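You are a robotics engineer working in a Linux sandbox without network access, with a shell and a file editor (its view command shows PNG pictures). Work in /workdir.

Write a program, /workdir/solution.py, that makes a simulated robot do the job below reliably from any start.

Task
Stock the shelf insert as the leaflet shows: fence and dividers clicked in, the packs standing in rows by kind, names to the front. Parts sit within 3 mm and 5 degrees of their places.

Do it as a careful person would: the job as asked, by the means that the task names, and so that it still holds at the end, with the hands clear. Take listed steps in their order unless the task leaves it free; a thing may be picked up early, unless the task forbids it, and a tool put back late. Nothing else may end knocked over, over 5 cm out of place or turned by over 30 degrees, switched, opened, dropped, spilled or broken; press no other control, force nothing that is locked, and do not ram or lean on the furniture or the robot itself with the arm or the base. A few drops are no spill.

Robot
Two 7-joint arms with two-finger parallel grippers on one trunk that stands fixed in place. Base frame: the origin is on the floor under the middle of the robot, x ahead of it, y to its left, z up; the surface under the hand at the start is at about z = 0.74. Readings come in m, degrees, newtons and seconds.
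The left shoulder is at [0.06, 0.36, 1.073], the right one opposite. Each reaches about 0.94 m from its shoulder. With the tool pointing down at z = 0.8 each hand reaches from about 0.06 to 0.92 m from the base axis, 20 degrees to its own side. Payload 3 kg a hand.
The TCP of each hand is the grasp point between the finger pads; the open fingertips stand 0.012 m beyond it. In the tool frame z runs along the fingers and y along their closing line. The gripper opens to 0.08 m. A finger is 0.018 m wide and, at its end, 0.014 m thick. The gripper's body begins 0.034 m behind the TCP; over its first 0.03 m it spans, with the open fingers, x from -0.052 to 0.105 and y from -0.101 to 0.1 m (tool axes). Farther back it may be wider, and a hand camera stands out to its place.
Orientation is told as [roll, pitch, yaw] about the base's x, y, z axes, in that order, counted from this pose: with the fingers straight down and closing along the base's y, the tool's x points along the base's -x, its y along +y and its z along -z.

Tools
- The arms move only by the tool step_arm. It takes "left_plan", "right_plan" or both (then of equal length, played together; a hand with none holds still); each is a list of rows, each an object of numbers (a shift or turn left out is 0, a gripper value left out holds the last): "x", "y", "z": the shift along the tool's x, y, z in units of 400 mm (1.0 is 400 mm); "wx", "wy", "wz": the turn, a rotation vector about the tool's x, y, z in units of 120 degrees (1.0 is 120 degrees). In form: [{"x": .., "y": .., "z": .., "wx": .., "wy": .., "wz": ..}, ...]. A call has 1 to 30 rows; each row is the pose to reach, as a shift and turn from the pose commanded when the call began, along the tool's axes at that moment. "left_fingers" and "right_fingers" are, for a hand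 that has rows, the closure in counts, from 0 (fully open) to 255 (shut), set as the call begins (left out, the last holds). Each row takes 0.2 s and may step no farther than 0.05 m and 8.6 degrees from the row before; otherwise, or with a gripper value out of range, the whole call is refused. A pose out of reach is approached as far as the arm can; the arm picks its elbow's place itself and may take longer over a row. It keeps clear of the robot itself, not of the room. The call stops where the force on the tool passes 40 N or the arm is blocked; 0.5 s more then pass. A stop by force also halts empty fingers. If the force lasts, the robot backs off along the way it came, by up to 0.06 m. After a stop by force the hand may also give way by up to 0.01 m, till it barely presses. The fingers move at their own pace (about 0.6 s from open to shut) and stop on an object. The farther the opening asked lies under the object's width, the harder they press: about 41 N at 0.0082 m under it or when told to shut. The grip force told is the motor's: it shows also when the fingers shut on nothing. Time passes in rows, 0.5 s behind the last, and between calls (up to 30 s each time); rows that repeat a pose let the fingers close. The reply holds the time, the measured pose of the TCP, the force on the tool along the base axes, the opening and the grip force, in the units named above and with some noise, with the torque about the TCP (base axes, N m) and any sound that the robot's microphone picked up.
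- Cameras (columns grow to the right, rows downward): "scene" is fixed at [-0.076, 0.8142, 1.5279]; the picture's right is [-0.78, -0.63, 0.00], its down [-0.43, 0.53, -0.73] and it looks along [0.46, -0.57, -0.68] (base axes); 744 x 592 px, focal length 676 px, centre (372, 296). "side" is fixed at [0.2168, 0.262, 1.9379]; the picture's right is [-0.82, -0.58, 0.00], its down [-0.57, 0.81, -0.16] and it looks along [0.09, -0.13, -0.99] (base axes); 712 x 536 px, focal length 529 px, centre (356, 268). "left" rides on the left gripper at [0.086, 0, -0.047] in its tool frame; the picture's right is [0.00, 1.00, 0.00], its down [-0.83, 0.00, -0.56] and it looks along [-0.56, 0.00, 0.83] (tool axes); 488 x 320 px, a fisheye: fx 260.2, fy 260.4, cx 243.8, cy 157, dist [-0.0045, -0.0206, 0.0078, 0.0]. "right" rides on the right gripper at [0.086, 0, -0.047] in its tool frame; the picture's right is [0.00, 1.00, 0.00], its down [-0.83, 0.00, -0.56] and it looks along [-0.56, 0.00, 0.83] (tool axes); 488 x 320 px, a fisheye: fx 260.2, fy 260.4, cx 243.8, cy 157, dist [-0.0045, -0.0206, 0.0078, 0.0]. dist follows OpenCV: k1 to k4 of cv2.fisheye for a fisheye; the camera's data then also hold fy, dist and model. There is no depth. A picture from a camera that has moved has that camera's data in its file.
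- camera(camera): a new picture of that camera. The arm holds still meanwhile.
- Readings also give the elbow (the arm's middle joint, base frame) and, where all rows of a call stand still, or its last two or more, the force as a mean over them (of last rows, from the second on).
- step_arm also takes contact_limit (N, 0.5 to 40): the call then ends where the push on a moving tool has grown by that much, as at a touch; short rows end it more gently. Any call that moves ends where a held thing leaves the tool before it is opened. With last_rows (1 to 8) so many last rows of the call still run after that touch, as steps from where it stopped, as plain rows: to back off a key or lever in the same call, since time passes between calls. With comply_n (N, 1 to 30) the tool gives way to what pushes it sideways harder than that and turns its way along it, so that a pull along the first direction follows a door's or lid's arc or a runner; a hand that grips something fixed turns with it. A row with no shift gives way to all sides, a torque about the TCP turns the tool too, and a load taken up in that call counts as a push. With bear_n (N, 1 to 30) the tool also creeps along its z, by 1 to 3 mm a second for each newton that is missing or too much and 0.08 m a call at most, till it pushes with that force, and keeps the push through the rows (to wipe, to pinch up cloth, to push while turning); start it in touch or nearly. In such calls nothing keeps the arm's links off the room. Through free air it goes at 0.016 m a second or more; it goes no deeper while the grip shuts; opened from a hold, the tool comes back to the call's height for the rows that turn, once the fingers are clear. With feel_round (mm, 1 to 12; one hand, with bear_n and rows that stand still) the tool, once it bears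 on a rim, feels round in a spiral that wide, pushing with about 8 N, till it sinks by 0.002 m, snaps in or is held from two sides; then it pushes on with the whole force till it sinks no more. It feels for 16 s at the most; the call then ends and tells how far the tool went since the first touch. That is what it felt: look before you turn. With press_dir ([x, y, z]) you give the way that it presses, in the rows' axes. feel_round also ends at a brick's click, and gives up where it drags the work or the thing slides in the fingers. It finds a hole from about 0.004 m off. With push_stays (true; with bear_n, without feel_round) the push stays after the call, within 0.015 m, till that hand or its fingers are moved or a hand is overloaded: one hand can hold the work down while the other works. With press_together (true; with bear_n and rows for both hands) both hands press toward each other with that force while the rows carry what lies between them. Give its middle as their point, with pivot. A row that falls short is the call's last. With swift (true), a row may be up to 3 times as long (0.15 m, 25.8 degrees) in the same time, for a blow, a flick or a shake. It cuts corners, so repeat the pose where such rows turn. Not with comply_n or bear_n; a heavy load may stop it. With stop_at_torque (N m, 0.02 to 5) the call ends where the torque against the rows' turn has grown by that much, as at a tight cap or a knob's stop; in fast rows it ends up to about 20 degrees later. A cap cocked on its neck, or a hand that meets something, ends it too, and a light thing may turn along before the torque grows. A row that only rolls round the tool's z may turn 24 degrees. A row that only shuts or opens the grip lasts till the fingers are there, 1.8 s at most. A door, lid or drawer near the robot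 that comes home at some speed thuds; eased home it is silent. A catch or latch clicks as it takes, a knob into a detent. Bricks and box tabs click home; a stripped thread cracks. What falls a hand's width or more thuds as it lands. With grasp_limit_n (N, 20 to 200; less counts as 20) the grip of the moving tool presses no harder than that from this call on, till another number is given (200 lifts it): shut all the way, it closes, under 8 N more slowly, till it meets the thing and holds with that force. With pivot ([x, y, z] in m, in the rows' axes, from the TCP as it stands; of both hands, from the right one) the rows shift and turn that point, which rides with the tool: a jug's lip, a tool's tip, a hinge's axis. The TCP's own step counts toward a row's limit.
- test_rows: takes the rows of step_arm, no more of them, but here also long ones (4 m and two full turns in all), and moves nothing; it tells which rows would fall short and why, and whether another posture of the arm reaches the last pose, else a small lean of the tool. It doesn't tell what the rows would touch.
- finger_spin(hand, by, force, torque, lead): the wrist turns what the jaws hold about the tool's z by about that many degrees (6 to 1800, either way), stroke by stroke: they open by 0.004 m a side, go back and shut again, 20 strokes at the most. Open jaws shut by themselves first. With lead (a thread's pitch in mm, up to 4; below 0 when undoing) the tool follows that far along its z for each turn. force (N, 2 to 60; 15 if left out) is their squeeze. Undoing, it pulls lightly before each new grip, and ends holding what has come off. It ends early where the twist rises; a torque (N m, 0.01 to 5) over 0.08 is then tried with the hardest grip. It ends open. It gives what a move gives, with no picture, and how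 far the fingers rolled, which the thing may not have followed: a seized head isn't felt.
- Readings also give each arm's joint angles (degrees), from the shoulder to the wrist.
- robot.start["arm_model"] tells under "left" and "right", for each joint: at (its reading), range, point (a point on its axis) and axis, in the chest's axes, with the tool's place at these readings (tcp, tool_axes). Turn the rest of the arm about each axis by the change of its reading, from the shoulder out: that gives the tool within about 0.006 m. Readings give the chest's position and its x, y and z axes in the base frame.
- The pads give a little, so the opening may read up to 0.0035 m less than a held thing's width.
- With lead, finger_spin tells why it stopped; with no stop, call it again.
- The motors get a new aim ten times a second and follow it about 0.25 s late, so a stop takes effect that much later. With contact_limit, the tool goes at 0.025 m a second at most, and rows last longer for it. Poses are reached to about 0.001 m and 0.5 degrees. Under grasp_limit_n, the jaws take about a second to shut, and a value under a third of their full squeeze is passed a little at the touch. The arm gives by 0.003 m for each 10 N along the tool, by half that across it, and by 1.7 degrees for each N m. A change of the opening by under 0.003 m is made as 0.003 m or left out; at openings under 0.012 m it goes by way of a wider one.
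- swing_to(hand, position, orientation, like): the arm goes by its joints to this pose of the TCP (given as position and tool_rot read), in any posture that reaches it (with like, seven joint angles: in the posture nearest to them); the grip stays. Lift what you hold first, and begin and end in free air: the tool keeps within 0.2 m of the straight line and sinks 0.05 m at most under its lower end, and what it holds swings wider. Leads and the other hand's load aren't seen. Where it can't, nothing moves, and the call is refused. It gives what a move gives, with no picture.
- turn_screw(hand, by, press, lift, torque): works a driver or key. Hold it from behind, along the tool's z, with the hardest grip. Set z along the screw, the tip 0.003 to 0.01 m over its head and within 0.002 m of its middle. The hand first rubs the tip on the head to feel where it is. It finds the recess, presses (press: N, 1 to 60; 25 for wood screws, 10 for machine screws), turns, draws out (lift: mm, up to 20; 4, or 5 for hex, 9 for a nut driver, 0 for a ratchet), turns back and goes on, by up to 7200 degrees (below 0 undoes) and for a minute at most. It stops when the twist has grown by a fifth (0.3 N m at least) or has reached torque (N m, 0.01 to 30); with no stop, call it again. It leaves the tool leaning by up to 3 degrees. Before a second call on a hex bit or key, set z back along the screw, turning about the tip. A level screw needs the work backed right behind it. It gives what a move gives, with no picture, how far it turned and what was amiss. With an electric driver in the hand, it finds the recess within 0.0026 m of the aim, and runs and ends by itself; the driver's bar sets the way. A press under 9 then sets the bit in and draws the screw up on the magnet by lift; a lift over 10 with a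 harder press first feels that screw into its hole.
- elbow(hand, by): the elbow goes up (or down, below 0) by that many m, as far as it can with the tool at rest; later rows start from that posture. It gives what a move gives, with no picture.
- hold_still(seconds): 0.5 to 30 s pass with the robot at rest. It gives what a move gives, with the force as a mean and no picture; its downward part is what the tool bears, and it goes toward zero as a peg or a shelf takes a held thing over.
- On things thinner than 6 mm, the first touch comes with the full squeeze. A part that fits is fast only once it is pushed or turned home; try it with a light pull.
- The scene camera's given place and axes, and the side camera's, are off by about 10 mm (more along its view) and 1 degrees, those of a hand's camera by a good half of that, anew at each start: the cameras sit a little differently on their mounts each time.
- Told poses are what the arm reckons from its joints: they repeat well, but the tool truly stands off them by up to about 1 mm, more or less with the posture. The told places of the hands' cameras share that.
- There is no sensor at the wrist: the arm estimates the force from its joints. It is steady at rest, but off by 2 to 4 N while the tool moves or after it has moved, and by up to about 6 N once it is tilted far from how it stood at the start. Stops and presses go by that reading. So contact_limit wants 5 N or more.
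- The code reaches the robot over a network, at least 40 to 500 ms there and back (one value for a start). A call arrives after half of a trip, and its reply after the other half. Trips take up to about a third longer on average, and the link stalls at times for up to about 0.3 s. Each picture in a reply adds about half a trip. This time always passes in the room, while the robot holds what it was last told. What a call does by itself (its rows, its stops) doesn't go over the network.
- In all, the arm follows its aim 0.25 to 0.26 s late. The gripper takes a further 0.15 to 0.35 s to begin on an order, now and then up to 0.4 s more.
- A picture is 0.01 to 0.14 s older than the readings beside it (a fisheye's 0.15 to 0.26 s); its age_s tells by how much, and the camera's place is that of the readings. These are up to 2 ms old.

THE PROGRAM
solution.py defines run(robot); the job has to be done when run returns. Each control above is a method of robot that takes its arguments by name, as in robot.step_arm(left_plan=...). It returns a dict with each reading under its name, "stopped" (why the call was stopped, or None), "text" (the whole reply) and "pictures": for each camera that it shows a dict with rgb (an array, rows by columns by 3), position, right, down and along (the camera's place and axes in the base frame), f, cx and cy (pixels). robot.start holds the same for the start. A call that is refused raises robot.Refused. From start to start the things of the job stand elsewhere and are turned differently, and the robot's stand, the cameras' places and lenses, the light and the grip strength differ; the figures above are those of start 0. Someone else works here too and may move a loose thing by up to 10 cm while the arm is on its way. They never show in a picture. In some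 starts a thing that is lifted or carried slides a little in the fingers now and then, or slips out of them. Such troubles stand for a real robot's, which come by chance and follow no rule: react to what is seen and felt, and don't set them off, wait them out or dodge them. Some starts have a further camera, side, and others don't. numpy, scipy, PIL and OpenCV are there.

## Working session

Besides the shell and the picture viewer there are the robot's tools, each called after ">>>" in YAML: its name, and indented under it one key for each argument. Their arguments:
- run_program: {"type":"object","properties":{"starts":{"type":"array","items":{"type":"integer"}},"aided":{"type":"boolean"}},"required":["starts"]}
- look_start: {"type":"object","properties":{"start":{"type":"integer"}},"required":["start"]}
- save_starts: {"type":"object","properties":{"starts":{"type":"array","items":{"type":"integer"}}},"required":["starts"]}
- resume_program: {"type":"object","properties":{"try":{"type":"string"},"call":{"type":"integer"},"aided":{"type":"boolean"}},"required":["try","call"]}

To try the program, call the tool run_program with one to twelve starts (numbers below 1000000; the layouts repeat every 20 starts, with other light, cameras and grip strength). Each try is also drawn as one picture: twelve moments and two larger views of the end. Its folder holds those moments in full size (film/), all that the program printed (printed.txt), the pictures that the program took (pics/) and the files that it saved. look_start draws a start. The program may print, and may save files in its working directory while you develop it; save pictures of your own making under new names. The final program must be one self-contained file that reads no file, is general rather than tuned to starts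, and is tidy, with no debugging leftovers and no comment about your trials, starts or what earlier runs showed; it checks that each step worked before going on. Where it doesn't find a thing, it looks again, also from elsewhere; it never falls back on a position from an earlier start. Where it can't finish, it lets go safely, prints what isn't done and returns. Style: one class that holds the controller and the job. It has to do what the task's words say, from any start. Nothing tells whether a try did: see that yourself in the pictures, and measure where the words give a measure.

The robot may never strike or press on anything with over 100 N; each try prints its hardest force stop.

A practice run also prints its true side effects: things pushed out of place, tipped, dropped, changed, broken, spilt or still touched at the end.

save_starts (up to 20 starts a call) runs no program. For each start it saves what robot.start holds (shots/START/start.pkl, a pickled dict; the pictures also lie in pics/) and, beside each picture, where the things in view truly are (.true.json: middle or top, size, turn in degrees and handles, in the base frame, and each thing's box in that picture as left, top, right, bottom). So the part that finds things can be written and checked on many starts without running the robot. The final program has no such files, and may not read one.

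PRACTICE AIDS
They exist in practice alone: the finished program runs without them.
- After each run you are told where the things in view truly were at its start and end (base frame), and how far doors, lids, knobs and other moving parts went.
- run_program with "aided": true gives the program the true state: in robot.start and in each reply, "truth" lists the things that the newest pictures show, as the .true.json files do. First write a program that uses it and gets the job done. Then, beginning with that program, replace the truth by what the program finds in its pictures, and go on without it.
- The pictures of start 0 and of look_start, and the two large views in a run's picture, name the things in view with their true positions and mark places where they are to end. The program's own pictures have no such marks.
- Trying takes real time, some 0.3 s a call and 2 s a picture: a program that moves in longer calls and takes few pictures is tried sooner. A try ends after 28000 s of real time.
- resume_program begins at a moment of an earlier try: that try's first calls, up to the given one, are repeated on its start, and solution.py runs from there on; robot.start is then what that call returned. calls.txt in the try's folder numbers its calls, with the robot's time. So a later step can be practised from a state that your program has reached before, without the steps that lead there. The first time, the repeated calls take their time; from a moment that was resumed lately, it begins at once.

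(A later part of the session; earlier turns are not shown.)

```bash
cd /workdir; cat src/e_plan.py
```

```text
    # ------------------------------------------------------------------ the map of things

    @property
    def insert(self):
        return next(thing for thing in self.things if thing.kind == 'insert')

    def but(self, thing):
        return [other for other in self.things if other is not thing]

    def loose(self):
        """The things that may move without notice."""
        return [thing for thing in self.but(self.held) if thing.kind in STEPS and not thing.clicked]

    def forget(self, thing):
        self.things, self.last_seen, self.searched = self.but(thing), thing.pose[:3, 3], False

    def in_insert(self, pose, margin=0):
        return (np.abs((np.linalg.inv(self.insert.pose) @ pose)[:2, 3]) < self.insert.model.high[:2] + margin).all()

    def remeasure(self, thing, views):
        """Measure a known thing anew, if the views show its place, or forget it if it is gone.  Tells if it is kept."""
        self.explain(views, thing)
        if self.rate(thing.model, thing.pose[None], views)[2][0] < 0.05:
            return True
        before = thing.pose
        if self.measure(thing, views).seen:
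            return True
        self.log('GONE', thing.kind, before[:3, 3].round(3), thing.marks)
        thing.pose = before
        self.forget(thing)
        return False

    def recheck(self, views):
        """Forget the loose things that the views should show and do not.  Tells whether all are still there."""
        self.explain(views)
        count = len(self.things)
        for thing in self.loose():
            _, agreement, shown = self.rate(thing.model, thing.pose[None], views)
            if shown[0] > 0.12 and agreement[0] < 0.35:
                self.log('UNSEEN', thing.kind, thing.pose[:3, 3].round(3), agreement, shown)
                self.forget(thing)
        return len(self.things) == count

    def watch_insert(self, view):
        """Note if a view shows that the insert has moved.  Tells whether it has stayed."""
        insert, before = self.insert, self.insert.pose
        if self.match_edges(insert, view, 4)[3] < 40:
            return True
        share = self.fit(insert, [view], LEVEL)
        shift, insert.pose = np.linalg.norm(self.between(before, insert.pose)[:3]), before
        self.log('watch', round(share, 2), round(shift * 1000, 1))
        self.anchored &= share > 0.3 and shift < 0.004
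        return self.anchored

    def anchor(self):
        """Measure the insert anew from all sides, and let what is in it follow if it has moved.  Gives the views."""
        insert, before, found = self.insert, self.insert.pose, []
        views = [view for hand in SIDES for view in self.orbit(hand, insert)]
        contents = [(thing, np.linalg.inv(before) @ thing.pose) for thing in self.but(insert) if self.in_insert(thing.pose)]

        def settle(pose):
            insert.pose = pose
            for thing, seat in contents:
                thing.pose = pose @ seat

        for spread in 0, 0.006, 0.012, 0.025, 0.05, 0.05:
            if spread:
                self.explain(views, insert)
            settle(self.evolve(insert.model, before[None], views, LEVEL * np.repeat((spread, 3 * spread), 3)) if spread else before)
            found.append((self.fit(insert, views, LEVEL), insert.pose))
            if found[-1][0] > 0.75:
                break
        share, pose = max(found, key=lambda pair: pair[0])
        settle(pose if share > 0.45 else before)
        self.log('anchor', len(views), len(found), round(share, 2), (self.between(before, pose)[[0, 1, 5]] * (1000, 1000, 57.3)).round(2), self.truth_error(insert))
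        if share <= 0.45:
            raise RuntimeError('the insert was not found')
        self.anchored = True
        return views

    def find_in_lanes(self, views):
        """See whether packs that are not on the map stand in their places."""
        for kind in LANES:
            for place in self.open_places(kind) if self.missing(kind) else ():
                thing = self.new_thing(kind, self.insert.pose @ place)
                self.explain(views)
                near = self.best_views(views, thing.pose[:3, 3], 4)
                found = self.trial(thing, near, thing.pose, LEVEL, 0.003, 0)
                if found.seen and found.gain > 0.35 * found.shown and found.mark > 0.3 and self.missing(kind):
                    self.things.append(thing)

    def find_all(self):
        """Look for the things whose places are not known: near where one was last seen, then everywhere."""
        point = np.r_[self.last_seen[:2], TABLE_Z + 0.03]
        hand, views = self.nearer(point), self.anchor() if self.in_insert(self.pose(point), 0.03) else []
        sources = [lambda: self.look_around(hand, point, 0.3), lambda: self.survey(hand),
                   lambda: self.survey(self.other(hand))]
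        for source in sources:
            views += source()
            self.recheck(views)
            for thing in self.loose():
                if np.linalg.norm(thing.pose[:3, 3] - point) < 0.16:
                    self.remeasure(thing, self.best_views(views, thing.pose[:3, 3], 4))
            self.find_in_lanes(views)
            self.search(views, source is sources[-1])
            if not any(map(self.missing, COUNTS)):
                break
        self.searched = True

    # ------------------------------------------------------------------ places

    def places(self, kind):
        """Where the things of a kind belong, in the insert's axes, from the front to the back."""
        height = self.models[kind].high[2]
        if kind == 'fence':
            return [self.pose((0, -0.0915, GROOVE + height))]
        if kind == 'divider':
            return [self.pose((x, 0.019, GROOVE + height), (0, 0, 90)) for x in (-0.057, 0.057)]
        x, pitch = LANES[kind]
        return [self.pose((x, 0.0153 + (row - (COUNTS[kind] - 1) / 2) * pitch, FLOOR + height))
                for row in range(COUNTS[kind])]

    def likenesses(self, kind, place):
        """The poses in which a thing fills a place: fence and dividers fit either way round."""
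        return [place @ self.pose(turn=(0, 0, turn)) for turn in ((0,) if kind in LANES else (0, 180))]

    def miss(self, thing, place):
        """By how many m and degrees a thing misses a place."""
        steps = [self.between(thing.pose, self.insert.pose @ pose) for pose in self.likenesses(thing.kind, place)]
        return np.linalg.norm(steps[0][:3]), np.degrees(min(np.linalg.norm(step[3:]) for step in steps))

    def place_of(self, thing, tolerance=NEARLY):
        """The place that a thing fills, or None."""
        if thing.kind in LANES or thing.clicked:
            for place in self.places(thing.kind):
                if np.less(self.miss(thing, place), NEARLY if thing.clicked else tolerance).all():
                    return place
        return None

    def open_places(self, kind):
        filled = [self.place_of(thing) for thing in self.but(self.held) if thing.kind == kind]
        return [place for place in self.places(kind) if not any(np.array_equal(place, other) for other in filled)]

    def on_table(self, thing, pose):
        outline = self.apply(pose, thing.model.corners)[:, :2]
        return ((outline > self.table[0] + 0.025) & (outline < self.table[1] - 0.025)).all()

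    def spare_places(self, thing, hand, posture, shun=None):
        """Poses, in the insert's axes, in which to set a thing down on the table in a posture, with their costs.

        They keep away from other things, from the table's rim and, above all, from the thing to shun.
        """
        taken = np.vstack([self.apply(other.pose, other.model.points[:200])[:, :2] for other in self.but(thing)])
        spots = np.array(list(product(*(np.arange(low + 0.08, high - 0.08, 0.02) for low, high in self.table.T))))
        free = cKDTree(taken).query(spots)[0]
        away = {side: np.linalg.norm(spots - self.shoulder(side)[:2], axis=1) for side in SIDES}
        rim = np.minimum(spots - self.table[0], self.table[1] - spots).min(1)
        worth = (4 * np.minimum(free, 0.15) + 3 * np.minimum(rim, 0.22)
                 - np.abs(away[hand] - 0.52) - 0.5 * away[self.other(hand)] - 0.6)
        worth[(free < 0.06) | (away[hand] > 0.76)] = -np.inf
        if shun:
            worth[np.linalg.norm(spots - shun.pose[:2, 3], axis=1) < shun.model.radius + NEIGHBOURHOOD + 0.02] = -np.inf
        goals = []
        while len(goals) < 60 and np.isfinite(worth.max()):
            spot = spots[worth.argmax()]
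            for yaw in range(0, 360, 30):
                pose = self.pose(turn=(0, 0, yaw)) @ posture
                pose[:3, 3] = *spot, TABLE_Z - (thing.model.corners @ pose[2, :3]).min()
                outline = self.apply(pose, np.vstack((thing.model.corners, thing.model.points[:100])))[:, :2]
                if self.on_table(thing, pose) and np.linalg.norm(outline[:, None] - taken[::3], axis=2).min() > 0.03:
                    cost = self.random.uniform(0, 0.3 * thing.tries + self.setbacks) - 2 * worth.max()
                    goals.append((np.linalg.inv(self.insert.pose) @ pose, cost))
            worth[np.linalg.norm(spots - spot, axis=1) < 0.07] = -np.inf
        return goals

    # ------------------------------------------------------------------ planning

    def grips(self, kind, final):
        """Ways to hold a thing, as tool poses in its axes.  It may be taken askew, as the fingers set it straight.

        For the final move it is held from above.  A fence or divider is held by its blade, or else by its foot.
        """
        half, pack = self.models[kind].high, kind in LANES
        if final:
            shifts, angles = (0, 0.012) if pack else (0, 0.03, 0.06), (0, 12, -12, 24, -24)
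        else:
            shifts, angles = (0, 0.024) if pack else (0, 0.06, 0.8 * half[0]), range(0, 360, 15)
        for axis in (1,) if final else (1, 2):
            foot = axis == 2 and not pack
            width = 2 * half[axis] if pack else FOOT if foot else BLADE
            depths = (0.0053,) if foot else (0.016, 0.011) if not pack else (0.02, 0.015, 0.01) if final else (0.026, 0.018, 0.012)
            for angle, sense, shift, depth in product(angles, (1, -1), {*shifts, *np.negative(shifts)}, depths):
                closing, aim = np.eye(3)[axis] * sense, np.array((shift, 0, foot * (FOOT / 2 - half[2])))
                along = np.eye(3)[0] * np.sin(np.radians(angle)) - np.eye(3)[3 - axis] * np.cos(np.radians(angle))
                entry = ((half + np.sign(along) * aim) / (np.abs(along) + 1e-9)).min()
                pose = np.eye(4)
                pose[:3] = np.transpose((np.cross(closing, along), closing, along, aim - along * (entry - depth + TIP)))
                for skew in (0,) if foot or pack and final else (0, 8, -8, 16, -16):
                    cost = abs(shift) * 8 - depth * 30 + abs(skew) / (8 if pack else 15) + self.random.uniform(0, 0.4) * self.setbacks
                    yield SimpleNamespace(pose=pose, taken=pose @ self.pose(turn=(skew, 0, 0)), width=width, depth=depth,
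                                          cost=cost, openings={})

    def hand_fits(self, pose, opening, things):
        """Whether the hand can come to a pose along its fingers without touching anything."""
        fingers, body = self.hand_points(opening)
        poses = [pose @ self.pose((0, 0, -back)) for back in (0, 0.025, 0.05)]
        return self.room(poses, fingers, things) > 0.0005 and self.room(poses, body, things) > 0.004

    def pick_opening(self, thing, grip, things):
        """How far to open the fingers to come around a thing among others, or None if there is no room for this grip."""
        if (self.room([thing.pose @ grip.taken], self.body_skin, [thing]) > 0.003
                and self.room([thing.pose @ grip.pose], self.hand_points(grip.width + 0.002)[0], [thing]) > 0):
            for opening in np.minimum(grip.width + np.array((0.018, 0.009)), 0.08):
                if self.hand_fits(thing.pose @ grip.taken, opening, things):
                    return opening
        return None

    def release_pose(self, thing, grip, goal):
        """The tool pose at which to let go of a thing at a goal, or None if there is no room.

        The packs in a lane stand too close for a finger to pass between.  So a pack is set on its edge, leaning
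        away from its neighbour, and rocks upright as the fingers leave.  Failing that, it is let go a little higher.
        """
        goal, half, opening = self.insert.pose @ goal, thing.model.high, grip.width + RELEASE
        others, in_lane = self.but(thing), thing.kind in LANES and self.in_insert(goal)
        near = [other for other in others if np.linalg.norm((other.pose - goal)[:3, 3]) < other.model.radius + 0.1]
        body = thing.model.points[thing.model.points[:, 2] > 0.008 - half[2]]
        lifts = np.arange(0, 0.015, 0.001) if in_lane and grip.depth < 0.011 else (0,)
        for lift, lean in product(lifts, LEANS if in_lane else (0,)):
            edge = self.pose((0, -np.sign(lean) * half[1], -half[2]))
            pose = goal @ edge @ self.pose((0, 0, lift), (lean, 0, 0)) @ np.linalg.inv(edge)
            if self.room([pose @ grip.pose], self.hand_points(opening)[0], near) > 0.0008 and (
                    not in_lane or self.room([pose], body, near) > 0.001):
                return pose @ grip.pose if self.hand_fits(pose @ grip.pose, opening, others) else None
        return None

    def effort(self, hand, poses):
        """What it costs to bring the tool to poses; leaning it to point back at the shoulder costs most."""
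        lean, strain = np.degrees(np.arccos(np.clip(-poses[..., 2, 2], -1, 1))), self.strain(hand, poses)
        outward = (self.unit(poses[..., :2, 3] - self.shoulder(hand)[:2]) * poses[..., :2, 2]).sum(-1)
        return np.where((lean < 76) & (strain < 1.05), strain ** 4 + lean / 25 + (lean / 45) ** 2 * (1 - outward), np.inf)

    def may_take(self, hand, thing, grip):
        """Whether a hand has room for a grip."""
        if hand not in grip.openings:
            things = self.obstacles(hand, thing) if self.held else self.but(thing)
            grip.openings[hand] = self.pick_opening(thing, grip, things)
        return grip.openings[hand] is not None

    def carries(self, hand, thing, grip, pose):
        """Whether an arm reaches a thing with a grip and can then bring the tool to a pose."""
        self.use(hand)
        pick = thing.pose @ grip.taken
        stations = self.way_to(hand, pick @ self.pose((0, 0, -HOVER)))
        stations.append(self.station(hand, pick, stations[-1][5]))
        return self.reaches(hand, stations + self.way(hand, stations[-1], pose, thing, grip.pose))

    def plan(self, thing, goals, final=False):
        """The easiest way to take a thing to one of the goals, which are given for each hand with their costs."""
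        grips, options = list(self.grips(thing.kind, final)), []
        for hand in filter(goals.get, goals):
            poses, costs = (np.array(column) for column in zip(*goals[hand]))
            for grip in grips:
                cost = grip.cost + self.effort(hand, thing.pose @ grip.taken)
                if cost < np.inf:
                    totals = cost + costs + self.effort(hand, self.insert.pose @ poses @ grip.pose)
                    options += [(totals[index], hand, grip, poses[index]) for index in np.argsort(totals)[:12]
                                if totals[index] < np.inf]
        clear = (option for option in sorted(options, key=lambda option: option[0])
                 if self.may_take(option[1], thing, option[2]) and self.release_pose(thing, *option[2:]) is not None)
        for tests, (cost, hand, grip, goal) in enumerate(islice(clear, 24 if final else 60)):
            if self.carries(hand, thing, grip, self.release_pose(thing, grip, goal)):
                self.log('plan', hand, round(cost, 2), tests, grip.width, grip.depth, grip.pose[:3, 3].round(3), (thing.pose @ grip.taken)[:3, 2].round(2), self.release_pose(thing, grip, goal)[:3, 2:].T.round(3))
                return SimpleNamespace(hand=hand, grip=grip, goal=goal, final=final)
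        self.log('no plan', final, len(options))
        return None

    def plan_final(self, thing):
        """A way to take a thing straight to its place, if its turn has come."""
        places = self.open_places(thing.kind)
        if not places or any(map(self.open_places, STEPS[:STEPS.index(thing.kind)])):
            return None
        place = places[0] if thing.kind in LANES else min(places, key=lambda place: self.miss(thing, place)[0])
        return self.plan(thing, dict.fromkeys(SIDES, [(pose, 0) for pose in self.likenesses(thing.kind, place)]), True)

    def plan_aside(self, thing, posture, hands=SIDES, shun=None):
        return self.plan(thing, {hand: self.spare_places(thing, hand, posture, shun) for hand in hands})

    def plan_slide(self, thing, goal):
        """A way to press two fingertips on a thing, behind its middle if it is tall, and to slide it to a goal."""
        length = thing.pose[:2, 0 if abs(thing.pose[2, 0]) < 0.8 else 2]
        frame = self.pose(thing.pose[:3, 3], (0, 0, np.degrees(np.arctan2(length[1], length[0]))))
        trailing = -0.006 * np.clip((goal - thing.pose)[:3, 3] @ frame[:3, 1] / 0.002, -1, 1) * (thing.kind in LANES)
        above = (frame @ self.pose((0, trailing, 0.1)))[:3, 3]
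        top = 0.1 - self.trace(above, np.array([(0, 0, -1.0)]), [thing])[0][0]
        starts = [frame @ self.pose((0, trailing, top + TIP), (0, 0, turn)) @ DOWN for turn in (90, -90)]
        nearer = self.nearer(above)
        for hand, start in sorted(product(SIDES, starts), key=lambda pair: self.effort(*pair) + (pair[0] != nearer)):
            end = goal @ np.linalg.inv(thing.pose) @ start
            poses = [self.nudged(start, self.between(start, end) * share) for share in (0, 0.5, 1)]
            if self.effort(hand, start) < np.inf and all(self.hand_fits(pose, SLIDING_GAP, self.but(thing)) for pose in poses):
                self.use(hand)
                stations = self.way_to(hand, start)
                if self.reaches(hand, stations + [self.station(hand, end, stations[-1][5])]):
                    return SimpleNamespace(hand=hand, start=start, end=end)
        return None

    def plan_drag(self, thing):
        """A way to slide a lying thing to where there is room for the fingers around it."""
        others, skin = self.but(thing), np.vstack((thing.model.corners, thing.model.points[:500]))
        grips = [grip for grip in self.grips(thing.kind, False) if (thing.pose @ grip.taken)[2, 2] < -0.9
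                 and self.pick_opening(thing, grip, [])]
        points = skin[self.apply(thing.pose, skin)[:, 2] > self.apply(thing.pose, skin)[:, 2].min() + 0.003]
        squeeze = min(self.room([thing.pose], points, others), 0.002) - 0.001
        for distance, turn, bearing in product((0.012, 0.025, 0.04, 0.06, 0.09), (0, 0.3, -0.3), np.radians(range(0, 360, 30))):
            step = np.array((distance * np.cos(bearing), distance * np.sin(bearing), 0, 0, 0, turn))
            poses = [self.nudged(thing.pose, step * share) for share in (0.2, 0.4, 0.6, 0.8, 1)]
            if (self.on_table(thing, poses[-1]) and self.room(poses, points, others) > squeeze
                    and any(self.hand_fits(poses[-1] @ grip.taken, grip.width + 0.024, others) for grip in grips)
                    and (plan := self.plan_slide(thing, poses[-1]))):
                return plan
        return None

    def plan_handover(self, thing):
        """A way to hold a thing out in the air, so that the other hand can take it from its top side."""
        grips = list(self.grips(thing.kind, False))
        seconds = [grip for grip in grips if grip.pose[2, 2] < -0.45 and grip.depth > 0.015 and grip.pose[0, 3] != 0
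                   and np.array_equal(grip.pose, grip.taken)]
        airs = np.tile(self.pose(HANDOVER_AT), (1500, 1, 1))
        airs[:, :3, :3] = Rotation.from_quat(self.random.normal(size=(len(airs), 4))).as_matrix()

        def efforts(hand, grip):
            tools = airs @ grip.pose
            return self.effort(hand, tools) + np.where(SIDES[hand] * tools[:, 1, 2] < -0.3, 0, np.inf)

        options = []
        for hand in SIDES:
            takes = np.array([efforts(self.other(hand), second) + second.cost for second in seconds])
            for grip in grips:
                cost = grip.cost + self.effort(hand, thing.pose @ grip.taken)
                if cost < np.inf and self.may_take(hand, thing, grip):
                    totals = 2 * cost + efforts(hand, grip) + takes
                    options += [(row.min(), hand, grip, second, airs[row.argmin()]) for row, second in zip(totals, seconds)
                                if row.min() < np.inf and grip.pose[0, 3] * second.pose[0, 3] < 0]

        def apart(grip, second, air):
            parts = self.hand_parts(air @ grip.pose, grip.width)
            return self.room([air @ second.pose], np.vstack(self.hand_points(second.width + 0.018)), parts) > 0.012

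        clear = (option for option in sorted(options, key=lambda option: option[0]) if apart(*option[2:]))
        for tests, (cost, hand, grip, second, air) in enumerate(islice(clear, 40)):
            if self.carries(hand, thing, grip, air @ grip.pose):
                self.log('handover', hand, round(cost, 2), tests, grip.width, grip.depth, grip.pose[:3, 2:].T.round(3), second.pose[:3, 2:].T.round(3), (air @ grip.pose)[:3, 2].round(2), (air @ second.pose)[:3, 2].round(2))
                return SimpleNamespace(hand=hand, grip=grip, air=air)
        self.log('no handover', len(options))
        return None
```

```bash
cd /workdir; cat src/f_job.py; cat dbg.py; cat mk.sh lg.sh sm.sh
```

```text
    # ------------------------------------------------------------------ handling

    def confirm(self, thing, views, new):
        """Measure a thing in the views.  Raises if the new ones among them show that it, or another, is gone."""
        if not self.recheck(new) or not self.remeasure(thing, views):
            raise RuntimeError('something is not where it was')

    def examine(self, thing, least=1):
        """Look closely at a thing, at least so many times: where it is and which way it faces.  Gives the views."""
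        hand, point = self.nearer(thing.pose[:3, 3]), thing.pose[:3, 3]
        length = thing.pose[:2, 0 if abs(thing.pose[2, 0]) < 0.8 else 2]
        across, views, seen_from = np.degrees(np.arctan2(length[1], length[0])) + 90, [], []
        tilts = (42, 30) if thing.kind in LANES and not self.in_insert(thing.pose) else (20, 32)
        for turns in (0, 180), (180, 0, 145, -145, 35, -35), (90, -90, 55, -55, 125, -125), (-90, 90, -55, 55):
            poses = [self.facing(point, 0.15 + 1.1 * thing.model.radius + more, tilt, across + turn)
                     for more, tilt, turn in product((0, 0.06), tilts, turns)]
            poses = [pose for pose in poses if all(pose[:2, 1] @ other[:2, 1] < 0.9 for other in seen_from)]
            new = self.look_from(hand, sorted(poses, key=lambda pose: self.strain(hand, pose) > 0.85))
            if not new:
                continue
            views, seen_from = views + new, seen_from + [self.tool(hand)]
            self.confirm(thing, views, new)
            upright = thing.pose[2, 2] > 0.99
            margin = self.orient(thing, views, upright)
            self.log('examine', thing.kind, thing.marks, margin, self.truth_error(thing, self.in_insert(thing.pose)))
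            if margin > 0.025 and len(views) >= max(least, 1 if upright and thing.kind in LANES else 2):
                thing.margin = 0.03
                break
        return views

    def feel(self, hand, pose, step=0.02):
        """Go toward a pose nearby until something is in the way.  Gives the distance that is left."""
        for _ in range(2):
            self.move(hand, pose, step, contact_limit=8)
            left = np.linalg.norm(self.between(self.tool(hand), pose)[:3])
            if left < 0.003:
                break
        return left

    def withdraw(self, hand):
        self.move(hand, self.tool(hand) @ self.pose((0, 0, -HOVER)))

    def enclose(self, hand, pose, grip):
        """Bring the open fingers around a thing.  If they are hardly wider than it, they feel for it from above."""
        tight = grip.openings[hand] < grip.width + 0.004
        for shift in (0, 0.0008, -0.0008, 0.0016, -0.0016, 0.0024, -0.0024) if tight else (0,):
            aim = pose @ self.pose((0, shift, 0))
            self.move(hand, self.raised(aim, 0.034) if tight else aim @ self.pose((0, 0, -0.036)))
            if self.feel(hand, aim) < (max(0.003, grip.depth - 0.012) if tight else 0.003):
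                grip.pose = grip.pose @ self.pose((0, 0, (np.linalg.inv(aim) @ self.tool(hand))[2, 3] * tight))
                return True
            self.log('short', shift, self.between(self.tool(hand), pose)[:3].round(4), self.reading[hand + '_force'], self.reading[hand + '_moment'])
        return False

    def pick(self, thing, plan, views):
        """Take a thing as planned, from where it rests or from the other hand, after a last look at it."""
        hand, grip, planned, giver = plan.hand, plan.grip, thing.pose, self.held and self.held.hand
        opening = grip.openings[hand]
        self.travel(hand, thing.pose @ grip.taken @ self.pose((0, 0, -HOVER)), **self.jaws(hand, opening))
        view = self.look(hand)
        if giver:
            self.explain([view], thing)
            if not self.measure(thing, [view]).sure:
                thing.pose = planned
        else:
            self.confirm(thing, [view], [view])
            if np.linalg.norm(self.between(planned, thing.pose)[:3]) > 0.012:
                raise RuntimeError(f'the {thing.kind} has moved')
            self.confirm(thing, [view] + views, [])
        self.log('hover', thing.marks, self.truth_error(thing), (self.between(planned, thing.pose) * np.repeat((1000, 57.3), 3)).round(1))
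        blocked = not self.enclose(hand, thing.pose @ grip.taken, grip)
        if not blocked:
            self.set_jaws(hand, 0, grasp_limit_n=30 if thing.kind in LANES else 200)
        if blocked or not max(0.001, grip.width - 0.005) < self.opening(hand) < grip.width + 0.007:
            self.log('width', self.opening(hand))
            self.set_jaws(hand, opening)
            self.withdraw(hand)
            raise RuntimeError(f'the fingers did not take the {thing.kind}')
        if giver:
            self.set_jaws(giver, thing.grip.openings[giver])
        else:
            thing.taken_from = thing.pose
        self.log('took', self.opening(hand))
        thing.hand, thing.width, thing.grip, thing.slides = hand, self.opening(hand), grip, 0
        self.held, self.inspected = thing, False
        if giver:
            self.withdraw(giver)
            self.park(giver)

    def aim(self, goal):
        """The tool pose at which to let go of the held thing at a goal."""
        pose = self.release_pose(self.held, self.held.grip, goal)
        if pose is None:
            raise RuntimeError(f'there is no room to set the {self.held.kind} down')
        return pose

    def click_in(self, goal):
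        """Lower the held fence or divider into its groove and press it home.  A divider comes from the front."""
        thing, hand = self.held, self.held.hand
        seat, forward = self.aim(goal), -self.insert.pose[:3, 1] * 0.004 * (thing.kind == 'divider')
        self.move(hand, self.raised(seat, 0.055))
        if not self.watch_insert(self.look(hand)):
            raise RuntimeError('the insert has moved')
        self.anchored = False
        for along, across in SEARCH:
            pose = self.nudged(seat, (*(self.insert.pose @ goal)[:3, :2] @ (along, across), 0, 0, 0))
            above, self.heard = self.nudged(pose, (*forward, 0, 0, 0)), ''
            self.move(hand, self.lifted(hand, seat[2, 3] + 0.05), then=[self.raised(above, 0.05)])
            if self.move(hand, self.raised(above, 0.021), 0.004, contact_limit=7):
                self.move(hand, self.raised(pose, 0.02), 0.002)
                self.move(hand, self.raised(pose, -0.002), 0.003, contact_limit=7)
            height = self.tool(hand)[2, 3] - seat[2, 3]
            self.log('touch', along, across, round(height, 4), self.reading[hand + '_force'], self.truth_error(self.held, True))
            if height < 0.018:
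                self.move(hand, self.raised(pose, -0.014), 0.002, contact_limit=28)
                self.log('press', self.reading[hand + '_force'], 'snap' in self.heard, round(self.tool(hand)[2, 3] - seat[2, 3], 4))
                if 'snap' in self.heard:
                    thing.clicked = True
                    return
        raise RuntimeError(f'the {thing.kind} does not click in')

    def put(self, goal, final=False):
        """Carry the held thing to a goal, set it down there and check how it stands."""
        thing, hand, pose = self.held, self.held.hand, self.aim(goal)
        stations = self.way_to(hand, pose)
        self.drive(hand, stations[:-1] or stations, 0.03)
        if final and thing.kind in BLADES:
            self.click_in(goal)
        else:
            if self.feel(hand, self.raised(pose, 0.004)) > 0.008:
                self.last_seen, self.searched = pose[:3, 3], False
                raise RuntimeError(f'something is in the way of the {thing.kind}')
            self.move(hand, pose if final else self.raised(pose, -0.002), 0.002, contact_limit=8)
            self.log('down', round(self.tool(hand)[2, 3] - pose[2, 3], 4))
        self.held, thing.pose = None, self.insert.pose @ goal
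        self.set_jaws(hand, thing.grip.width + RELEASE)
        self.withdraw(hand)
        if not thing.clicked:
            view = self.look(hand)
            self.remeasure(thing, [view])
            if final:
                self.watch_insert(view)
        self.log('PUT', thing.kind, thing.marks, np.round(self.miss(thing, goal), 4), self.truth_error(thing, True), self.truth_miss(thing, goal))

    def put_aside(self):
        """Set the held thing down on a free part of the table, upright or as it was taken."""
        thing, hand = self.held, self.held.hand
        goals = self.spare_places(thing, hand, np.eye(4))
        if thing.taken_from[2, 2] < 0.99:
            goals += [(goal, cost + 4) for goal, cost in self.spare_places(thing, hand, thing.taken_from)]
        goals.sort(key=lambda goal: goal[1] + self.effort(hand, self.insert.pose @ goal[0] @ thing.grip.pose))
        for _ in range(2):
            self.use(hand)
            clear = ((goal, pose) for goal, _ in goals if (pose := self.release_pose(thing, thing.grip, goal)) is not None)
            for goal, pose in islice(clear, 30):
                if self.reaches(hand, self.way_to(hand, pose)):
                    return self.put(goal)
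            self.park(hand)
        self.use(hand)
        self.put(np.linalg.inv(self.insert.pose) @ thing.taken_from)

    def hand_over(self, thing, plan, views):
        """Stand a thing up by passing it from one hand to the other."""
        self.pick(thing, plan, views)
        self.drive(plan.hand, self.way_to(plan.hand, plan.air @ plan.grip.pose), 0.03)
        onward = self.plan_aside(thing, np.eye(4), [self.other(plan.hand)])
        if not onward:
            raise RuntimeError(f'the other hand cannot take the {thing.kind}')
        self.pick(thing, onward, [])
        self.put_aside()

    def slide(self, thing, plan):
        """Move a thing over what it rests on, with the fingertips pressed on it."""
        hand, way = plan.hand, self.between(plan.start, plan.end)
        thing.slides += 1
        self.travel(hand, self.raised(plan.start, 0.012), **self.jaws(hand, SLIDING_GAP))
        self.move(hand, self.raised(plan.start, -0.012), 0.002, contact_limit=7)
        height = self.tool(hand)[2, 3] - plan.start[2, 3]
        self.log('slide', (way * np.repeat((1000, 57.3), 3)).round(1), round(height, 4), self.reading[hand + '_force'])
        if abs(height) > 0.005:
            self.withdraw(hand)
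            raise RuntimeError(f'the {thing.kind} does not lie as it seemed to')
        end = self.nudged(plan.end, (*self.unit(way[:2]) * LOST_MOTION, height - PRESS, 0, 0, 0))
        self.move(hand, self.raised(plan.start, height - PRESS), max(0.0012, np.linalg.norm(way[:2]) / 12),
                  [end, end, self.raised(end, 0.009)], contact_limit=32)
        thing.pose = plan.end @ np.linalg.inv(plan.start) @ thing.pose
        self.withdraw(hand)
        self.remeasure(thing, [self.look(hand)])
        self.log('SLID', thing.marks, self.truth_error(thing), *([np.round(self.miss(thing, place), 4), self.truth_miss(thing, place)] if (place := self.place_of(thing)) is not None else []))

    # ------------------------------------------------------------------ the job

    def get_bearings(self):
        """Survey the table, calibrate both cameras on the insert and find everything else."""
        self.mount = dict.fromkeys(SIDES, np.eye(4))
        views = {'left': self.survey('left')}
        self.find_table(views['left'])
        insert = self.find_insert('left', views['left'])
        for hand in SIDES:
            views[hand] = (views.get(hand) or self.survey(hand)) + self.orbit(hand, insert)
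        poses = {}
        for hand in SIDES:
            share = self.calibrate(hand, views[hand], insert)
            self.log('calibrated', share, self.truth_error(insert))
            if share < 0.65:
                raise RuntimeError('the insert was not found')
            poses[hand] = insert.pose
        self.footing = {hand: insert.pose @ np.linalg.inv(poses[hand]) for hand in SIDES}
        views, self.things = views['left'] + views['right'], [insert]
        self.find_table(views)
        self.find_leaflet(views)
        self.search(views)
        self.searched = not any(map(self.missing, COUNTS))

    def in_place(self, thing):
        """Whether a thing needs no more correction; the more it has had, the less is asked."""
        return self.place_of(thing, np.multiply(EXACTLY, 1 + 0.12 * thing.slides)) is not None or thing.slides > 5

    def next_thing(self):
        """What to handle next: whatever is amiss in the insert, else a thing of the kind whose turn it is."""
        waiting = [thing for thing in self.loose() if not self.in_place(thing)]
        amiss = [thing for thing in waiting if self.in_insert(thing.pose)]
        if amiss:
            return max(amiss, key=lambda thing: thing.pose[2, 3] + (self.place_of(thing) is None))
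        for kind in filter(self.open_places, STEPS):
            goal = (self.insert.pose @ self.open_places(kind)[0])[:3, 3]
            return min((thing for thing in waiting if thing.kind == kind), default=None, key=lambda thing: (
                thing.pose[2, 2] < 0.99, thing.tries, np.linalg.norm(thing.pose[:3, 3] - goal)))
        return None

    def stock(self, thing):
        """Bring a thing to its place or, failing that, a step nearer to it."""
        self.log('==', thing.kind, thing.pose[:3, 3].round(3), self.reading['time'], 'pic', self.n)
        thing.tries += 1
        views = self.examine(thing, 2 if self.in_insert(thing.pose) else 1)
        if (place := self.place_of(thing)) is not None:
            if not self.in_place(thing):
                if not (plan := self.plan_slide(thing, self.insert.pose @ place)):
                    thing.slides += 1
                    raise RuntimeError(f'there is no room to set the {thing.kind} right')
                self.slide(thing, plan)
            return
        plan = self.plan_final(thing) or self.plan_aside(thing, np.eye(4))
        if not plan:
            for hand in SIDES:
                self.park(hand)
            plan = self.plan_final(thing) or self.plan_aside(thing, np.eye(4))
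        if not plan and thing.pose[2, 2] < 0.99:
            if handover := self.plan_handover(thing):
                return self.hand_over(thing, handover, views)
            if (rest := self.settled(thing, thing.pose)) is not None:
                plan = self.plan_aside(thing, rest)
                if not plan and (drag := self.plan_drag(thing)):
                    return self.slide(thing, drag)
        if not plan:
            return self.make_room(thing)
        self.pick(thing, plan, [view for view in views if view.hand == plan.hand or thing.kind not in LANES])
        self.put(plan.goal, plan.final)

    def make_room(self, thing):
        """Move a neighbour away from a thing that the hands cannot get at."""
        for other in sorted(self.loose(), key=lambda other: np.linalg.norm((other.pose - thing.pose)[:2, 3])):
            if (other is not thing and other.pose[2, 2] > 0.99 and not self.in_insert(other.pose)
                    and np.linalg.norm((other.pose - thing.pose)[:2, 3]) < thing.model.radius + NEIGHBOURHOOD):
                views = self.examine(other)
                if plan := self.plan_aside(other, np.eye(4), shun=thing):
                    self.pick(other, plan, views)
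                    return self.put(plan.goal)
        raise RuntimeError(f'there is no way to take the {thing.kind}')

    def inspect(self):
        """Look at the stocked insert and measure everything in it once more."""
        self.anchor()
        views = []
        for kind in LANES:
            point = (self.insert.pose @ self.places(kind)[COUNTS[kind] // 2])[:3, 3]
            views += self.look_around(self.nearer(point), point, 0.26)
        for thing in self.loose():
            before = thing.pose
            if self.remeasure(thing, self.best_views(views, thing.pose[:3, 3] + (0, 0, 0.03), 4)):
                self.log('final', thing.kind, thing.marks, (self.between(before, thing.pose)[:2] * 1000).round(1), self.truth_error(thing, True), self.in_place(thing))

    def recover(self):
        """After a trouble: get the hands clear and set down what is held."""
        self.check_grip()
        for hand in SIDES:
            if hand not in self.parked and not self.load(hand):
                if self.tool(hand)[2, 3] < SAFE_Z + 0.03 or self.held:
                    self.attempt(self.withdraw, hand)
                self.park(hand)
        if self.held:
            self.put_aside()

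    def advance(self):
        """Take the next step of the job.  Tells whether there was one left."""
        if not self.things:
            self.get_bearings()
        elif not self.searched:
            self.find_all()
        elif not self.anchored:
            self.anchor()
        elif thing := self.next_thing():
            self.stock(thing)
            self.setbacks = 0
        elif any(map(self.open_places, STEPS)):
            self.setbacks, self.searched = self.setbacks + 3, False
        elif not self.inspected:
            self.inspect()
            self.inspected = True
        else:
            return False
        return True

    def let_go(self):
        """Lower what is still held until it rests on something, and leave it there."""
        if thing := self.held:
            lowest = self.apply(thing.pose, thing.model.corners)[:, 2].min()
            self.feel(thing.hand, self.raised(self.tool(thing.hand), TABLE_Z - lowest))
            self.held = None
            self.set_jaws(thing.hand, thing.grip.width + RELEASE)
            self.withdraw(thing.hand)

    def attempt(self, action, *arguments, **options):
        """Carry out an action.  Gives what it gives, or the trouble that cut it short."""
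        try:
            return action(*arguments, **options)
        except (RuntimeError, self.robot.Refused) as trouble:
            print(f'Trouble: {trouble}.')
            self.log('TROUBLE', str(trouble)[:110], self.reading['time'], 'pic', self.n)
            self.setbacks += 1
            return trouble

    def run(self):
        outcome = True
        for _ in range(ROUNDS):
            outcome = self.attempt(self.recover if isinstance(outcome, Exception) else self.advance)
            if outcome is False or self.setbacks > 9:
                break
        self.attempt(self.let_go)
        for hand in SIDES:
            self.attempt(self.park, hand)
        for kind in STEPS:
            done = sum(thing.kind == kind and self.place_of(thing, ALLOWED) is not None for thing in self.things)
            print(f'{kind}: {done} of {COUNTS[kind]} in place' + ('.' if done == COUNTS[kind] else '; the rest is not done.'))


def run(robot):
    Stocker(robot).run()


# ======== development additions
import pickle, traceback, time as _time
KIND={'small day pack':'day','small night pack':'night','slim liner carton':'liner','front fence':'fence','lane divider':'divider','shelf insert':'insert'}
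def _fmt(x):
    if isinstance(x,np.ndarray): return '['+' '.join(_fmt(v) for v in x.tolist())+']'
    if isinstance(x,(tuple,list)): return '('+' '.join(_fmt(v) for v in x)+')'
    if isinstance(x,(float,np.floating)): return '%.4g'%x
    return str(x)
class Spy:
    def __init__(s,r,o): s.r=r; s.o=o; s.start=r.start; s.Refused=r.Refused
    def __getattr__(s,n):
        f=getattr(s.r,n)
        def g(**k):
            s.o.calls+=1; rep=f(**k)
            if 'truth' in rep: s.o.see_truth(rep['truth'])
            if 'passed its limit' in str(rep.get('stopped')): s.o.log('FORCE',rep['time'],[f.name for f in traceback.extract_stack()[-6:-1]])
            if 'thud' in rep.get('text',''): s.o.log('THUD',rep.get('time'))
            return rep
        return g
class Dev(Stocker):
    def __init__(s,robot):
        s.T=[]; s.fresh=[]; s.lines=open('log.txt','w'); s.shots=[]; s.n=0; s.calls=0; s.states={}
        super().__init__(Spy(robot,s)); s.see_truth(robot.start.get('truth',[]))
    def see_truth(s,tr):
        s.fresh=[t for t in tr if t['name'] in KIND]
        for t in s.fresh:
            if t['name']=='shelf insert': s.TI=t
    def log(s,*a): print(*map(_fmt,a),file=s.lines,flush=True)
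    def log2(s,*a):
        if not a[2] and a[4][2]>.25 or s.reading['time']>200: s.log(' guess',*a)
    def look(s,hand):
        v=super().look(hand); s.n+=1
        s.shots.append(dict(hand=hand,pic=v.lens,tool=s.tool(hand),other=(s.tool(s.other(hand)),s.opening(s.other(hand))),width=s.opening(hand),truth=s.fresh,time=s.reading['time'],things=[(t.kind,t.pose.copy(),t is s.held) for t in s.things],mount=s.mount[hand].copy(),footing=s.footing[hand]))
        return v
    KEEP=('mount','balance','table','things','last_seen','parked','searched','inspected','setbacks','anchored','TI','footing')
    def advance(s):
        for t in s.things: t.model=None
        s.states[s.calls]=pickle.dumps({k:getattr(s,k) for k in s.KEEP if hasattr(s,k)})
        for t in s.things: t.model=s.models[t.kind]
        if s.reading['time']>2900: s.log('CAP'); print('capped'); return False
        s.log('call',s.calls); return super().advance()
    def restore(s,run,call):
        s.__dict__.update(pickle.loads(pickle.load(open(f'/workdir/runs/{run}/states.pkl','rb'))[call])); s.calls=call
        for t in s.things: t.model=s.models[t.kind]
    def tr(s,thing):
        c=[t for t in s.fresh if KIND[t['name']]==thing.kind]
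        return min(c,key=lambda t:np.linalg.norm(t['centre']-thing.pose[:3,3])) if c else None
    def truth_error(s,thing,rel=False):
        t=s.tr(thing)
        if t is None: return ''
        d=thing.pose[:3,3]-t['centre']
        if rel: d[:2]-=s.insert.pose[:2,3]-s.TI['centre'][:2]
        if thing.kind=='insert': d[2]=0
        y=np.degrees(np.arctan2(thing.pose[1,0],thing.pose[0,0]))-t['yaw']-90*(thing.kind=='divider'); m=360 if thing.kind in LANES else 180
        return 'err'+_fmt(np.r_[d*1000,(y+m/2)%m-m/2].round(1))+('tilt%s'%t['tilt'] if t['tilt'] else '')
    def truth_miss(s,thing,goal):
        t=s.tr(thing)
        if t is None: return ''
        g=(s.pose((*s.TI['centre'][:2],.74),(0,0,s.TI['yaw']))@goal)[:3,3]
        return 'TRUE'+_fmt(np.r_[(t['centre']-g)*1000,t['yaw'],t['tilt']].round(1))
def print(*a,**k):
    if 'file' in k or not (str(a[0]).startswith('Trouble') or str(a[0]).endswith('in place.')): __import__('builtins').print(*a,**k)
def run(robot):
    s=Dev(robot); import os; s.log(os.getcwd()); t0=_time.process_time()
    try: (experiment(s) if 'experiment' in globals() else s.run())
    except BaseException: s.log(traceback.format_exc()); print(traceback.format_exc()[-200:])
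    s.log('end',s.reading['time'],s.n,_time.process_time()-t0); pickle.dump(s.shots,open('shots.pkl','wb')); pickle.dump(s.states,open('states.pkl','wb'))
#!/bin/bash
cd /workdir; cat src/*.py dbg.py $1 > solution.py; python -c "import solution"
#!/bin/bash
# lg.sh run [regex] : compact log
grep -E "${2:-^(==|PUT|slide|SLID|TROUBLE|no |GONE|UNSEEN|THUD|short|width|end|final|touch|####|handover|anchor|SLIP)}" runs/$1/log.txt | sed -E 's/^(PUT [a-z]+|SLID|final [a-z]+) \([^)]*\)/\1/' | cut -c1-${3:-130}
#!/bin/bash
# sm.sh NNN : summary of a batch
for d in runs/$1_*; do echo "## ${d#runs/} $(tail -1 $d/log.txt | cut -c1-30) slides $(grep -c ^slide $d/log.txt) unreached $(grep -c ^unreached $d/log.txt) $(grep -E '^(touch|press|== (fence|divider))' $d/log.txt | awk '/^==/{printf " |%s",substr($2,1,1)} /^touch/{printf " %.1f",$4*1000} /^press/{printf "%s",($5=="True"?"!":"-")}') $(python ev.py $d)"
grep -E '^(TROUBLE|SLIP|GONE|UNSEEN|short|width|no |handover|FORCE|CAP|Trace)' $d/log.txt | grep -v 'slipped out' | sed -E 's/^(handover [a-z]+ [^ ]+ [^ ]+ [^ ]+).*/\1/; s/^(UNSEEN [a-z]+).*/\1/; s/ from .*//' | cut -c1-${2:-110} | paste -sd';' | cut -c1-900 | grep .; done
```

```bash
cd /workdir; ./lg.sh 022_start137 '^(==|PUT|slide|SLID|TROUBLE|GONE|UNSEEN|THUD|short|width|end|final|handover|anchor|SLIP|examine night)' 150 | awk 'NR>20' | cut -c1-150 | head -130
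```

```text
slide [2.7 -0.2 0 0 0 -0.7] 0.0004 (-0.9 -0.3 1.7)
SLID err[1.2 0.6 0.5 -0.5] [0.0016 1.536] TRUE[1.7 0 -0.5 -88 0]
== day [0.571 -0.305 0.78] 581.3 pic 101
PUT day [0.002 0.24] err[0.3 0.2 0.5 -1.2] TRUE[1.6 -0 -0.5 -89 0]
== day [0.545 0.115 0.794] 614.5 pic 104
== day [0.611 -0.404 0.78] 634.5 pic 106
PUT day [0.0028 0.2251] err[0.5 -0.4 0.5 -1.2] TRUE[-1.5 3 -0.5 -89 0]
== day [0.583 0.117 0.794] 674.2 pic 109
slide [1.2 -2.8 0 0 0 -0.5] 0.0003 (0.9 -1.7 2.6)
SLID err[0.6 1.5 0.5 0.3] [0.0002 1.26] TRUE[0.5 -1 -0.5 -89 0]
== night [0.379 -0.294 0.78] 709.1 pic 112
examine night (0.79 0.88 0.36 0.33 0.84 0 0.95) 0.3158 err[1.4 0.3 0.5 0.3]
PUT night [0.0005 0.8608] err[0.2 -0.5 0.5 -0.1] TRUE[-0.1 1 -0.5 -89 0]
== night [0.42 0.413 0.78] 748.8 pic 115
examine night (0.63 0.78 0.63 0.4 0.78 0 0.95) 0.2636 err[1 0.7 0.5 0.5]
PUT night [0.0085 0.1698] err[-0.2 0.4 0.5 0.2] TRUE[8.7 -1 -0.5 -90 0]
== night [0.51 -0 0.794] 779.4 pic 118
examine night (0.38 0.77 0.35 0.36 0.96 0 0.94) 0.3486 err[-0.1 0.4 0.5 -0.4]
examine night (0.36 0.73 0.34 0.68 0.83 0 0.87) 0.5581 err[-0 0.7 0.5 0.2]
slide [-8.7 0.2 0 0 0 -0.2] 0.0004 (-0.1 -0.9 2.6)
SLID err[1.3 0.8 0.5 -0.6] [0.0009 0.5715] TRUE[-0.3 -1 -0.5 -90 0]
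== night [0.387 -0.483 0.78] 821.3 pic 121
examine night (0.79 0.88 0.45 0.33 0.62 0 0.92) 0.2254 err[0.2 0 0.5 -0.7]
SLIP night [0.584 -0.119 0.898] from [0.385 -0.484 0.78]
TROUBLE the night slipped out of the fingers 846.8 pic 123
anchor 14 1 0.83 [-0.15 -0.11 0] err[1.2 0.5 0 0]
== night [0.507 -0.114 0.782] 914.9 pic 140
examine night (0.7 0.83 0.37 0.29 0 0) 2.524e-29 err[1.6 2.8 -0.5 -0.2]tilt90
examine night (0.63 0.78 0.28 0.57 0 0) 0 err[1.1 1.6 -0.5 -0.7]tilt90
examine night (0.72 0.82 0.35 0.85 0 0) 5.049e-29 err[0.3 1.3 -0.5 -179.6]tilt90
examine night (0.75 0.83 0.36 1.13 0 0) 0 err[-0.3 1.1 -0.5 -179.2]tilt90
handover right 5.55 0 0.079 0.018 [(0.259 -0.966 0) (-0.03 0.022 -0)] [(-0.866 -0 -0.5) (0.032 0 0.018)] [0.64 0.72 -0.28] [-0.22 -0.46 -0.86]
PUT night [0.0116 15.18] err[1 -6.6 0.5 165.8]tilt180 TRUE[4.2 -3.7 -0.5 -31 180]
== night [0.725 0.418 0.78] 1030 pic 147
examine night (0.42 0.54 0.16 0.41 -0.1 0.03) 0.1081 err[3.8 0.5 0.5 -11]tilt180
PUT night [0.0152 0.8635] err[-0.1 -11.7 0.5 0.1]tilt180 TRUE[8.5 -1 -0.5 -91 180]
== night [0.577 -0.012 0.794] 1062 pic 150
examine night (0.4 0.6 0.15 0.37 -0.01 0.03) 0.02685 err[2.2 1.5 0.5 -0.2]tilt180
examine night (0.29 0.59 0.19 0.67 0.08 0) 0.02026 err[-0.7 1.4 0.5 0.9]tilt180
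examine night (0.39 0.61 0.24 0.96 0.06 0) 0.02478 err[-0.4 1.5 0.5 1.4]tilt180
examine night (0.45 0.63 0.26 1.28 0.04 0) 0.01713 err[-0.3 1.4 0.5 0.6]tilt180
slide [-8.2 -0.3 0 -0 0 0.4] 0.0005 (0.4 -1.6 2)
SLID err[0.4 0.1 0.5 0.1]tilt180 [0.0014 0.0678] TRUE[-0.5 1 -0.5 -90 180]
== liner [0.412 -0.377 0.774] 1116 pic 155
THUD 1139
SLIP liner [0.432 -0.312 0.891] from [0.411 -0.377 0.774]
TROUBLE the liner slipped out of the fingers 1139 pic 157
== liner [0.591 0.278 0.774] 1152 pic 160
PUT liner [0.0003 0.0087] err[0.5 -0.3 0 0] TRUE[-0.5 0 0 -90 0]
== liner [0.625 -0.522 0.774] 1192 pic 163
UNSEEN liner [0.625 -0.523 0.774] [0.09666] [0.4005]
TROUBLE something is not where it was 1205 pic 165
== liner [0.58 -0.458 0.774] 1221 pic 168
PUT liner [0.0031 0.5851] err[0.7 0.3 0 0.4] TRUE[2.3 -1 0 -91 0]
== liner [0.479 -0.114 0.788] 1250 pic 171
slide [-2.8 0.8 0 0 0 0.7] 0.0001 (-0.2 -0.2 2.3)
SLID err[0.5 1.4 0 0.7] [0.0014 0.7011] TRUE[-0.7 -1 0 -90 0]
== liner [0.468 0.548 0.774] 1278 pic 174
SLIP liner [0.574 0.393 0.898] from [0.468 0.548 0.774]
TROUBLE the liner slipped out of the fingers 1308 pic 176
== liner [0.428 -0.269 0.762] 1327 pic 179
handover left 5.93 0 0.068 0.026 [(-0.259 -0.966 -0) (0.026 0.009 0)] [(0.707 0 -0.707) (-0.043 0 0.019)] [0.41 -0.85 -0.33] [-0.18 0.47 -0.87]
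PUT liner [0.0048 1.852] err[1 1.8 0 1.9] TRUE[-5.6 -2.7 0 30 0]
== liner [0.575 -0.333 0.774] 1432 pic 184
PUT liner [0.0022 0.5206] err[-0.3 0.8 0 -0.5] TRUE[-0.9 1 0 -90 0]
== liner [0.526 -0.112 0.788] 1465 pic 187
slide [0.6 -1.5 0 0 0 -0.2] 0.0002 (-0.5 -1.5 1.1)
SLID err[0.7 0.9 0 0.6] [0.0021 0.5854] TRUE[-0.9 -2 0 -90 0]
== liner [0.526 -0.115 0.788] 1493 pic 190
== liner [0.506 0.435 0.762] 1503 pic 192
handover left 4.85 0 0.068 0.026 [(-0.259 0.966 0) (0.026 -0.009 -0)] [(0.866 0 -0.5) (-0.042 0 0.024)] [0.58 -0.77 -0.26] [-0.07 0.52 -0.85]
PUT liner [0.0007 0.5081] err[0 -0.7 0 0.5] TRUE[0.4 1.3 0 -31 0]
== liner [0.58 -0.411 0.774] 1582 pic 197
THUD 1601
SLIP liner [0.596 -0.339 0.894] from [0.58 -0.411 0.774]
TROUBLE the liner slipped out of the fingers 1601 pic 199
== liner [0.577 -0.368 0.774] 1618 pic 202
PUT liner [0.0018 0.2292] err[0.3 -0.6 0 0.2] TRUE[0.9 2 0 -90 0]
== liner [0.58 -0.112 0.788] 1646 pic 205
slide [-0.6 -1.7 0 0 0 0.1] 0.0003 (-2.5 -1.2 2.3)
SLID err[-0.2 1 0 0.3] [0.0025 0.3142] TRUE[-1.1 -1 0 -90 0]
== liner [0.576 -0.114 0.788] 1674 pic 208
slide [1.6 0.6 0 0 0 -0.1] 0.0003 (0 -1 1.8)
SLID err[0 0.5 0 0.1] [0.0002 0.1344] TRUE[0.9 -0 0 -90 0]
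anchor 14 1 0.89 [0.14 -0.17 -0] err[1.3 0.3 0 0]
final liner [-0.3 0.7] err[0.2 0.4 0 -0.1] True
final night [0.3 1.1] err[0.5 0.6 0.5 -0.4] False
final night [-0.7 0.5] err[-0.5 0.1 0.5 -0.5] True
final day [0.8 0.3] err[0.6 1 0.5 -0.5] True
final day [0.7 -0.1] err[0.3 0.7 0.5 -1.5] False
final day [0.2 0] err[-0.2 0.7 0.5 -0.6] True
final day [0.7 -0] err[-0 0.9 0.5 -0.7] True
final day [0.5 0] err[0.3 0 0.5 -0.5] False
final night [0.8 1.5] err[0.1 1.1 0.5 0.7]tilt180 False
final liner [0.1 -0.1] err[0.2 0.4 0 0.6] False
final liner [1.4 -0.3] err[0.7 0.6 0 0.3] True
final liner [1 0.3] err[-0.1 0.3 0 0] True
== night [0.435 0.002 0.794] 1804 pic 234
examine night (0.66 0.82 0.58 0.33 0.95 0 0.93) 0.3106 err[0.6 0.9 0.5 -0.6]
examine night (0.61 0.78 0.58 0.61 0.79 0 0.93) 0.4764 err[0.6 0.6 0.5 -0.4]
slide [-0.5 -1.6 0 0 0 -0.6] 0.0001 (1.2 -2.3 3.6)
SLID err[1.3 0.6 0.5 0.2] [0.0003 0.2333] TRUE[-0.1 0 -0.5 -90 0]
== day [0.545 0.115 0.794] 1851 pic 237
slide [-1.4 -0.9 0 0 0 0.4] 0.0003 (0.2 -1.8 2.1)
SLID err[1.6 0.7 0.5 -0.6] [0.002 0.3993] TRUE[-1.4 -2 -0.5 -89 0]
== day [0.542 0.113 0.794] 1877 pic 240
slide [1 1.4 0 0 0 -0.1] 0.0003 (-0.5 -1.8 2.1)
SLID err[0.8 0.9 0.5 -0.5] [0.0013 0.4972] TRUE[1.6 -0 -0.5 -89 0]
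== day [0.504 0.114 0.794] 1904 pic 243
== night [0.568 0.002 0.794] 1913 pic 245
examine night (0.6 0.64 0.23 0.31 -0.05 0) 0.01384 err[-0.5 2.5 0.5 0]tilt180
examine night (0.44 0.61 0.25 0.59 -0.02 0.03) 0.03264 err[-2.8 0.8 0.5 -178.8]tilt180
TROUBLE there is no way to take the night 1949 pic 247
== night [0.565 0.002 0.794] 1949 pic 247
examine night (0.3 0.58 0.24 0.33 0.14 0) 0.07204 err[-2.4 1.3 0.5 -179]tilt180
examine night (0.46 0.62 0.19 0.6 0.07 0) 0.0793 err[-2.5 1.4 0.5 -179.1]tilt180
TROUBLE there is no way to take the night 1992 pic 249
== night [0.566 0.003 0.794] 1992 pic 249
examine night (0.17 0.52 0.28 0.33 -0.03 0) 0.03796 err[-2.5 0.7 0.5 -178.5]tilt180
examine night (0.41 0.6 0.23 0.6 -0.03 0) 0.03438 err[-2.5 0.8 0.5 -178.3]tilt180
TROUBLE there is no way to take the night 2040 pic 251
== night [0.566 0.002 0.794] 2040 pic 251
examine night (0.3 0.57 0.26 0.33 0.14 0) 0.0757 err[-2.8 1.3 0.5 -178.7]tilt180
examine night (0.47 0.62 0.22 0.6 0.07 0) 0.08265 err[-2.6 1.3 0.5 -178.8]tilt180
TROUBLE there is no way to take the night 2084 pic 253
== night [0.566 0.003 0.794] 2084 pic 253
examine night (0.19 0.53 0.27 0.33 -0.02 0) 0.03784 err[-2.7 1.1 0.5 -178.8]tilt180
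examine night (0.41 0.6 0.23 0.6 -0.02 0) 0.03808 err[-2.5 0.9 0.5 -178.8]tilt180
TROUBLE there is no way to take the night 2131 pic 255
== night [0.566 0.002 0.794] 2131 pic 255
```

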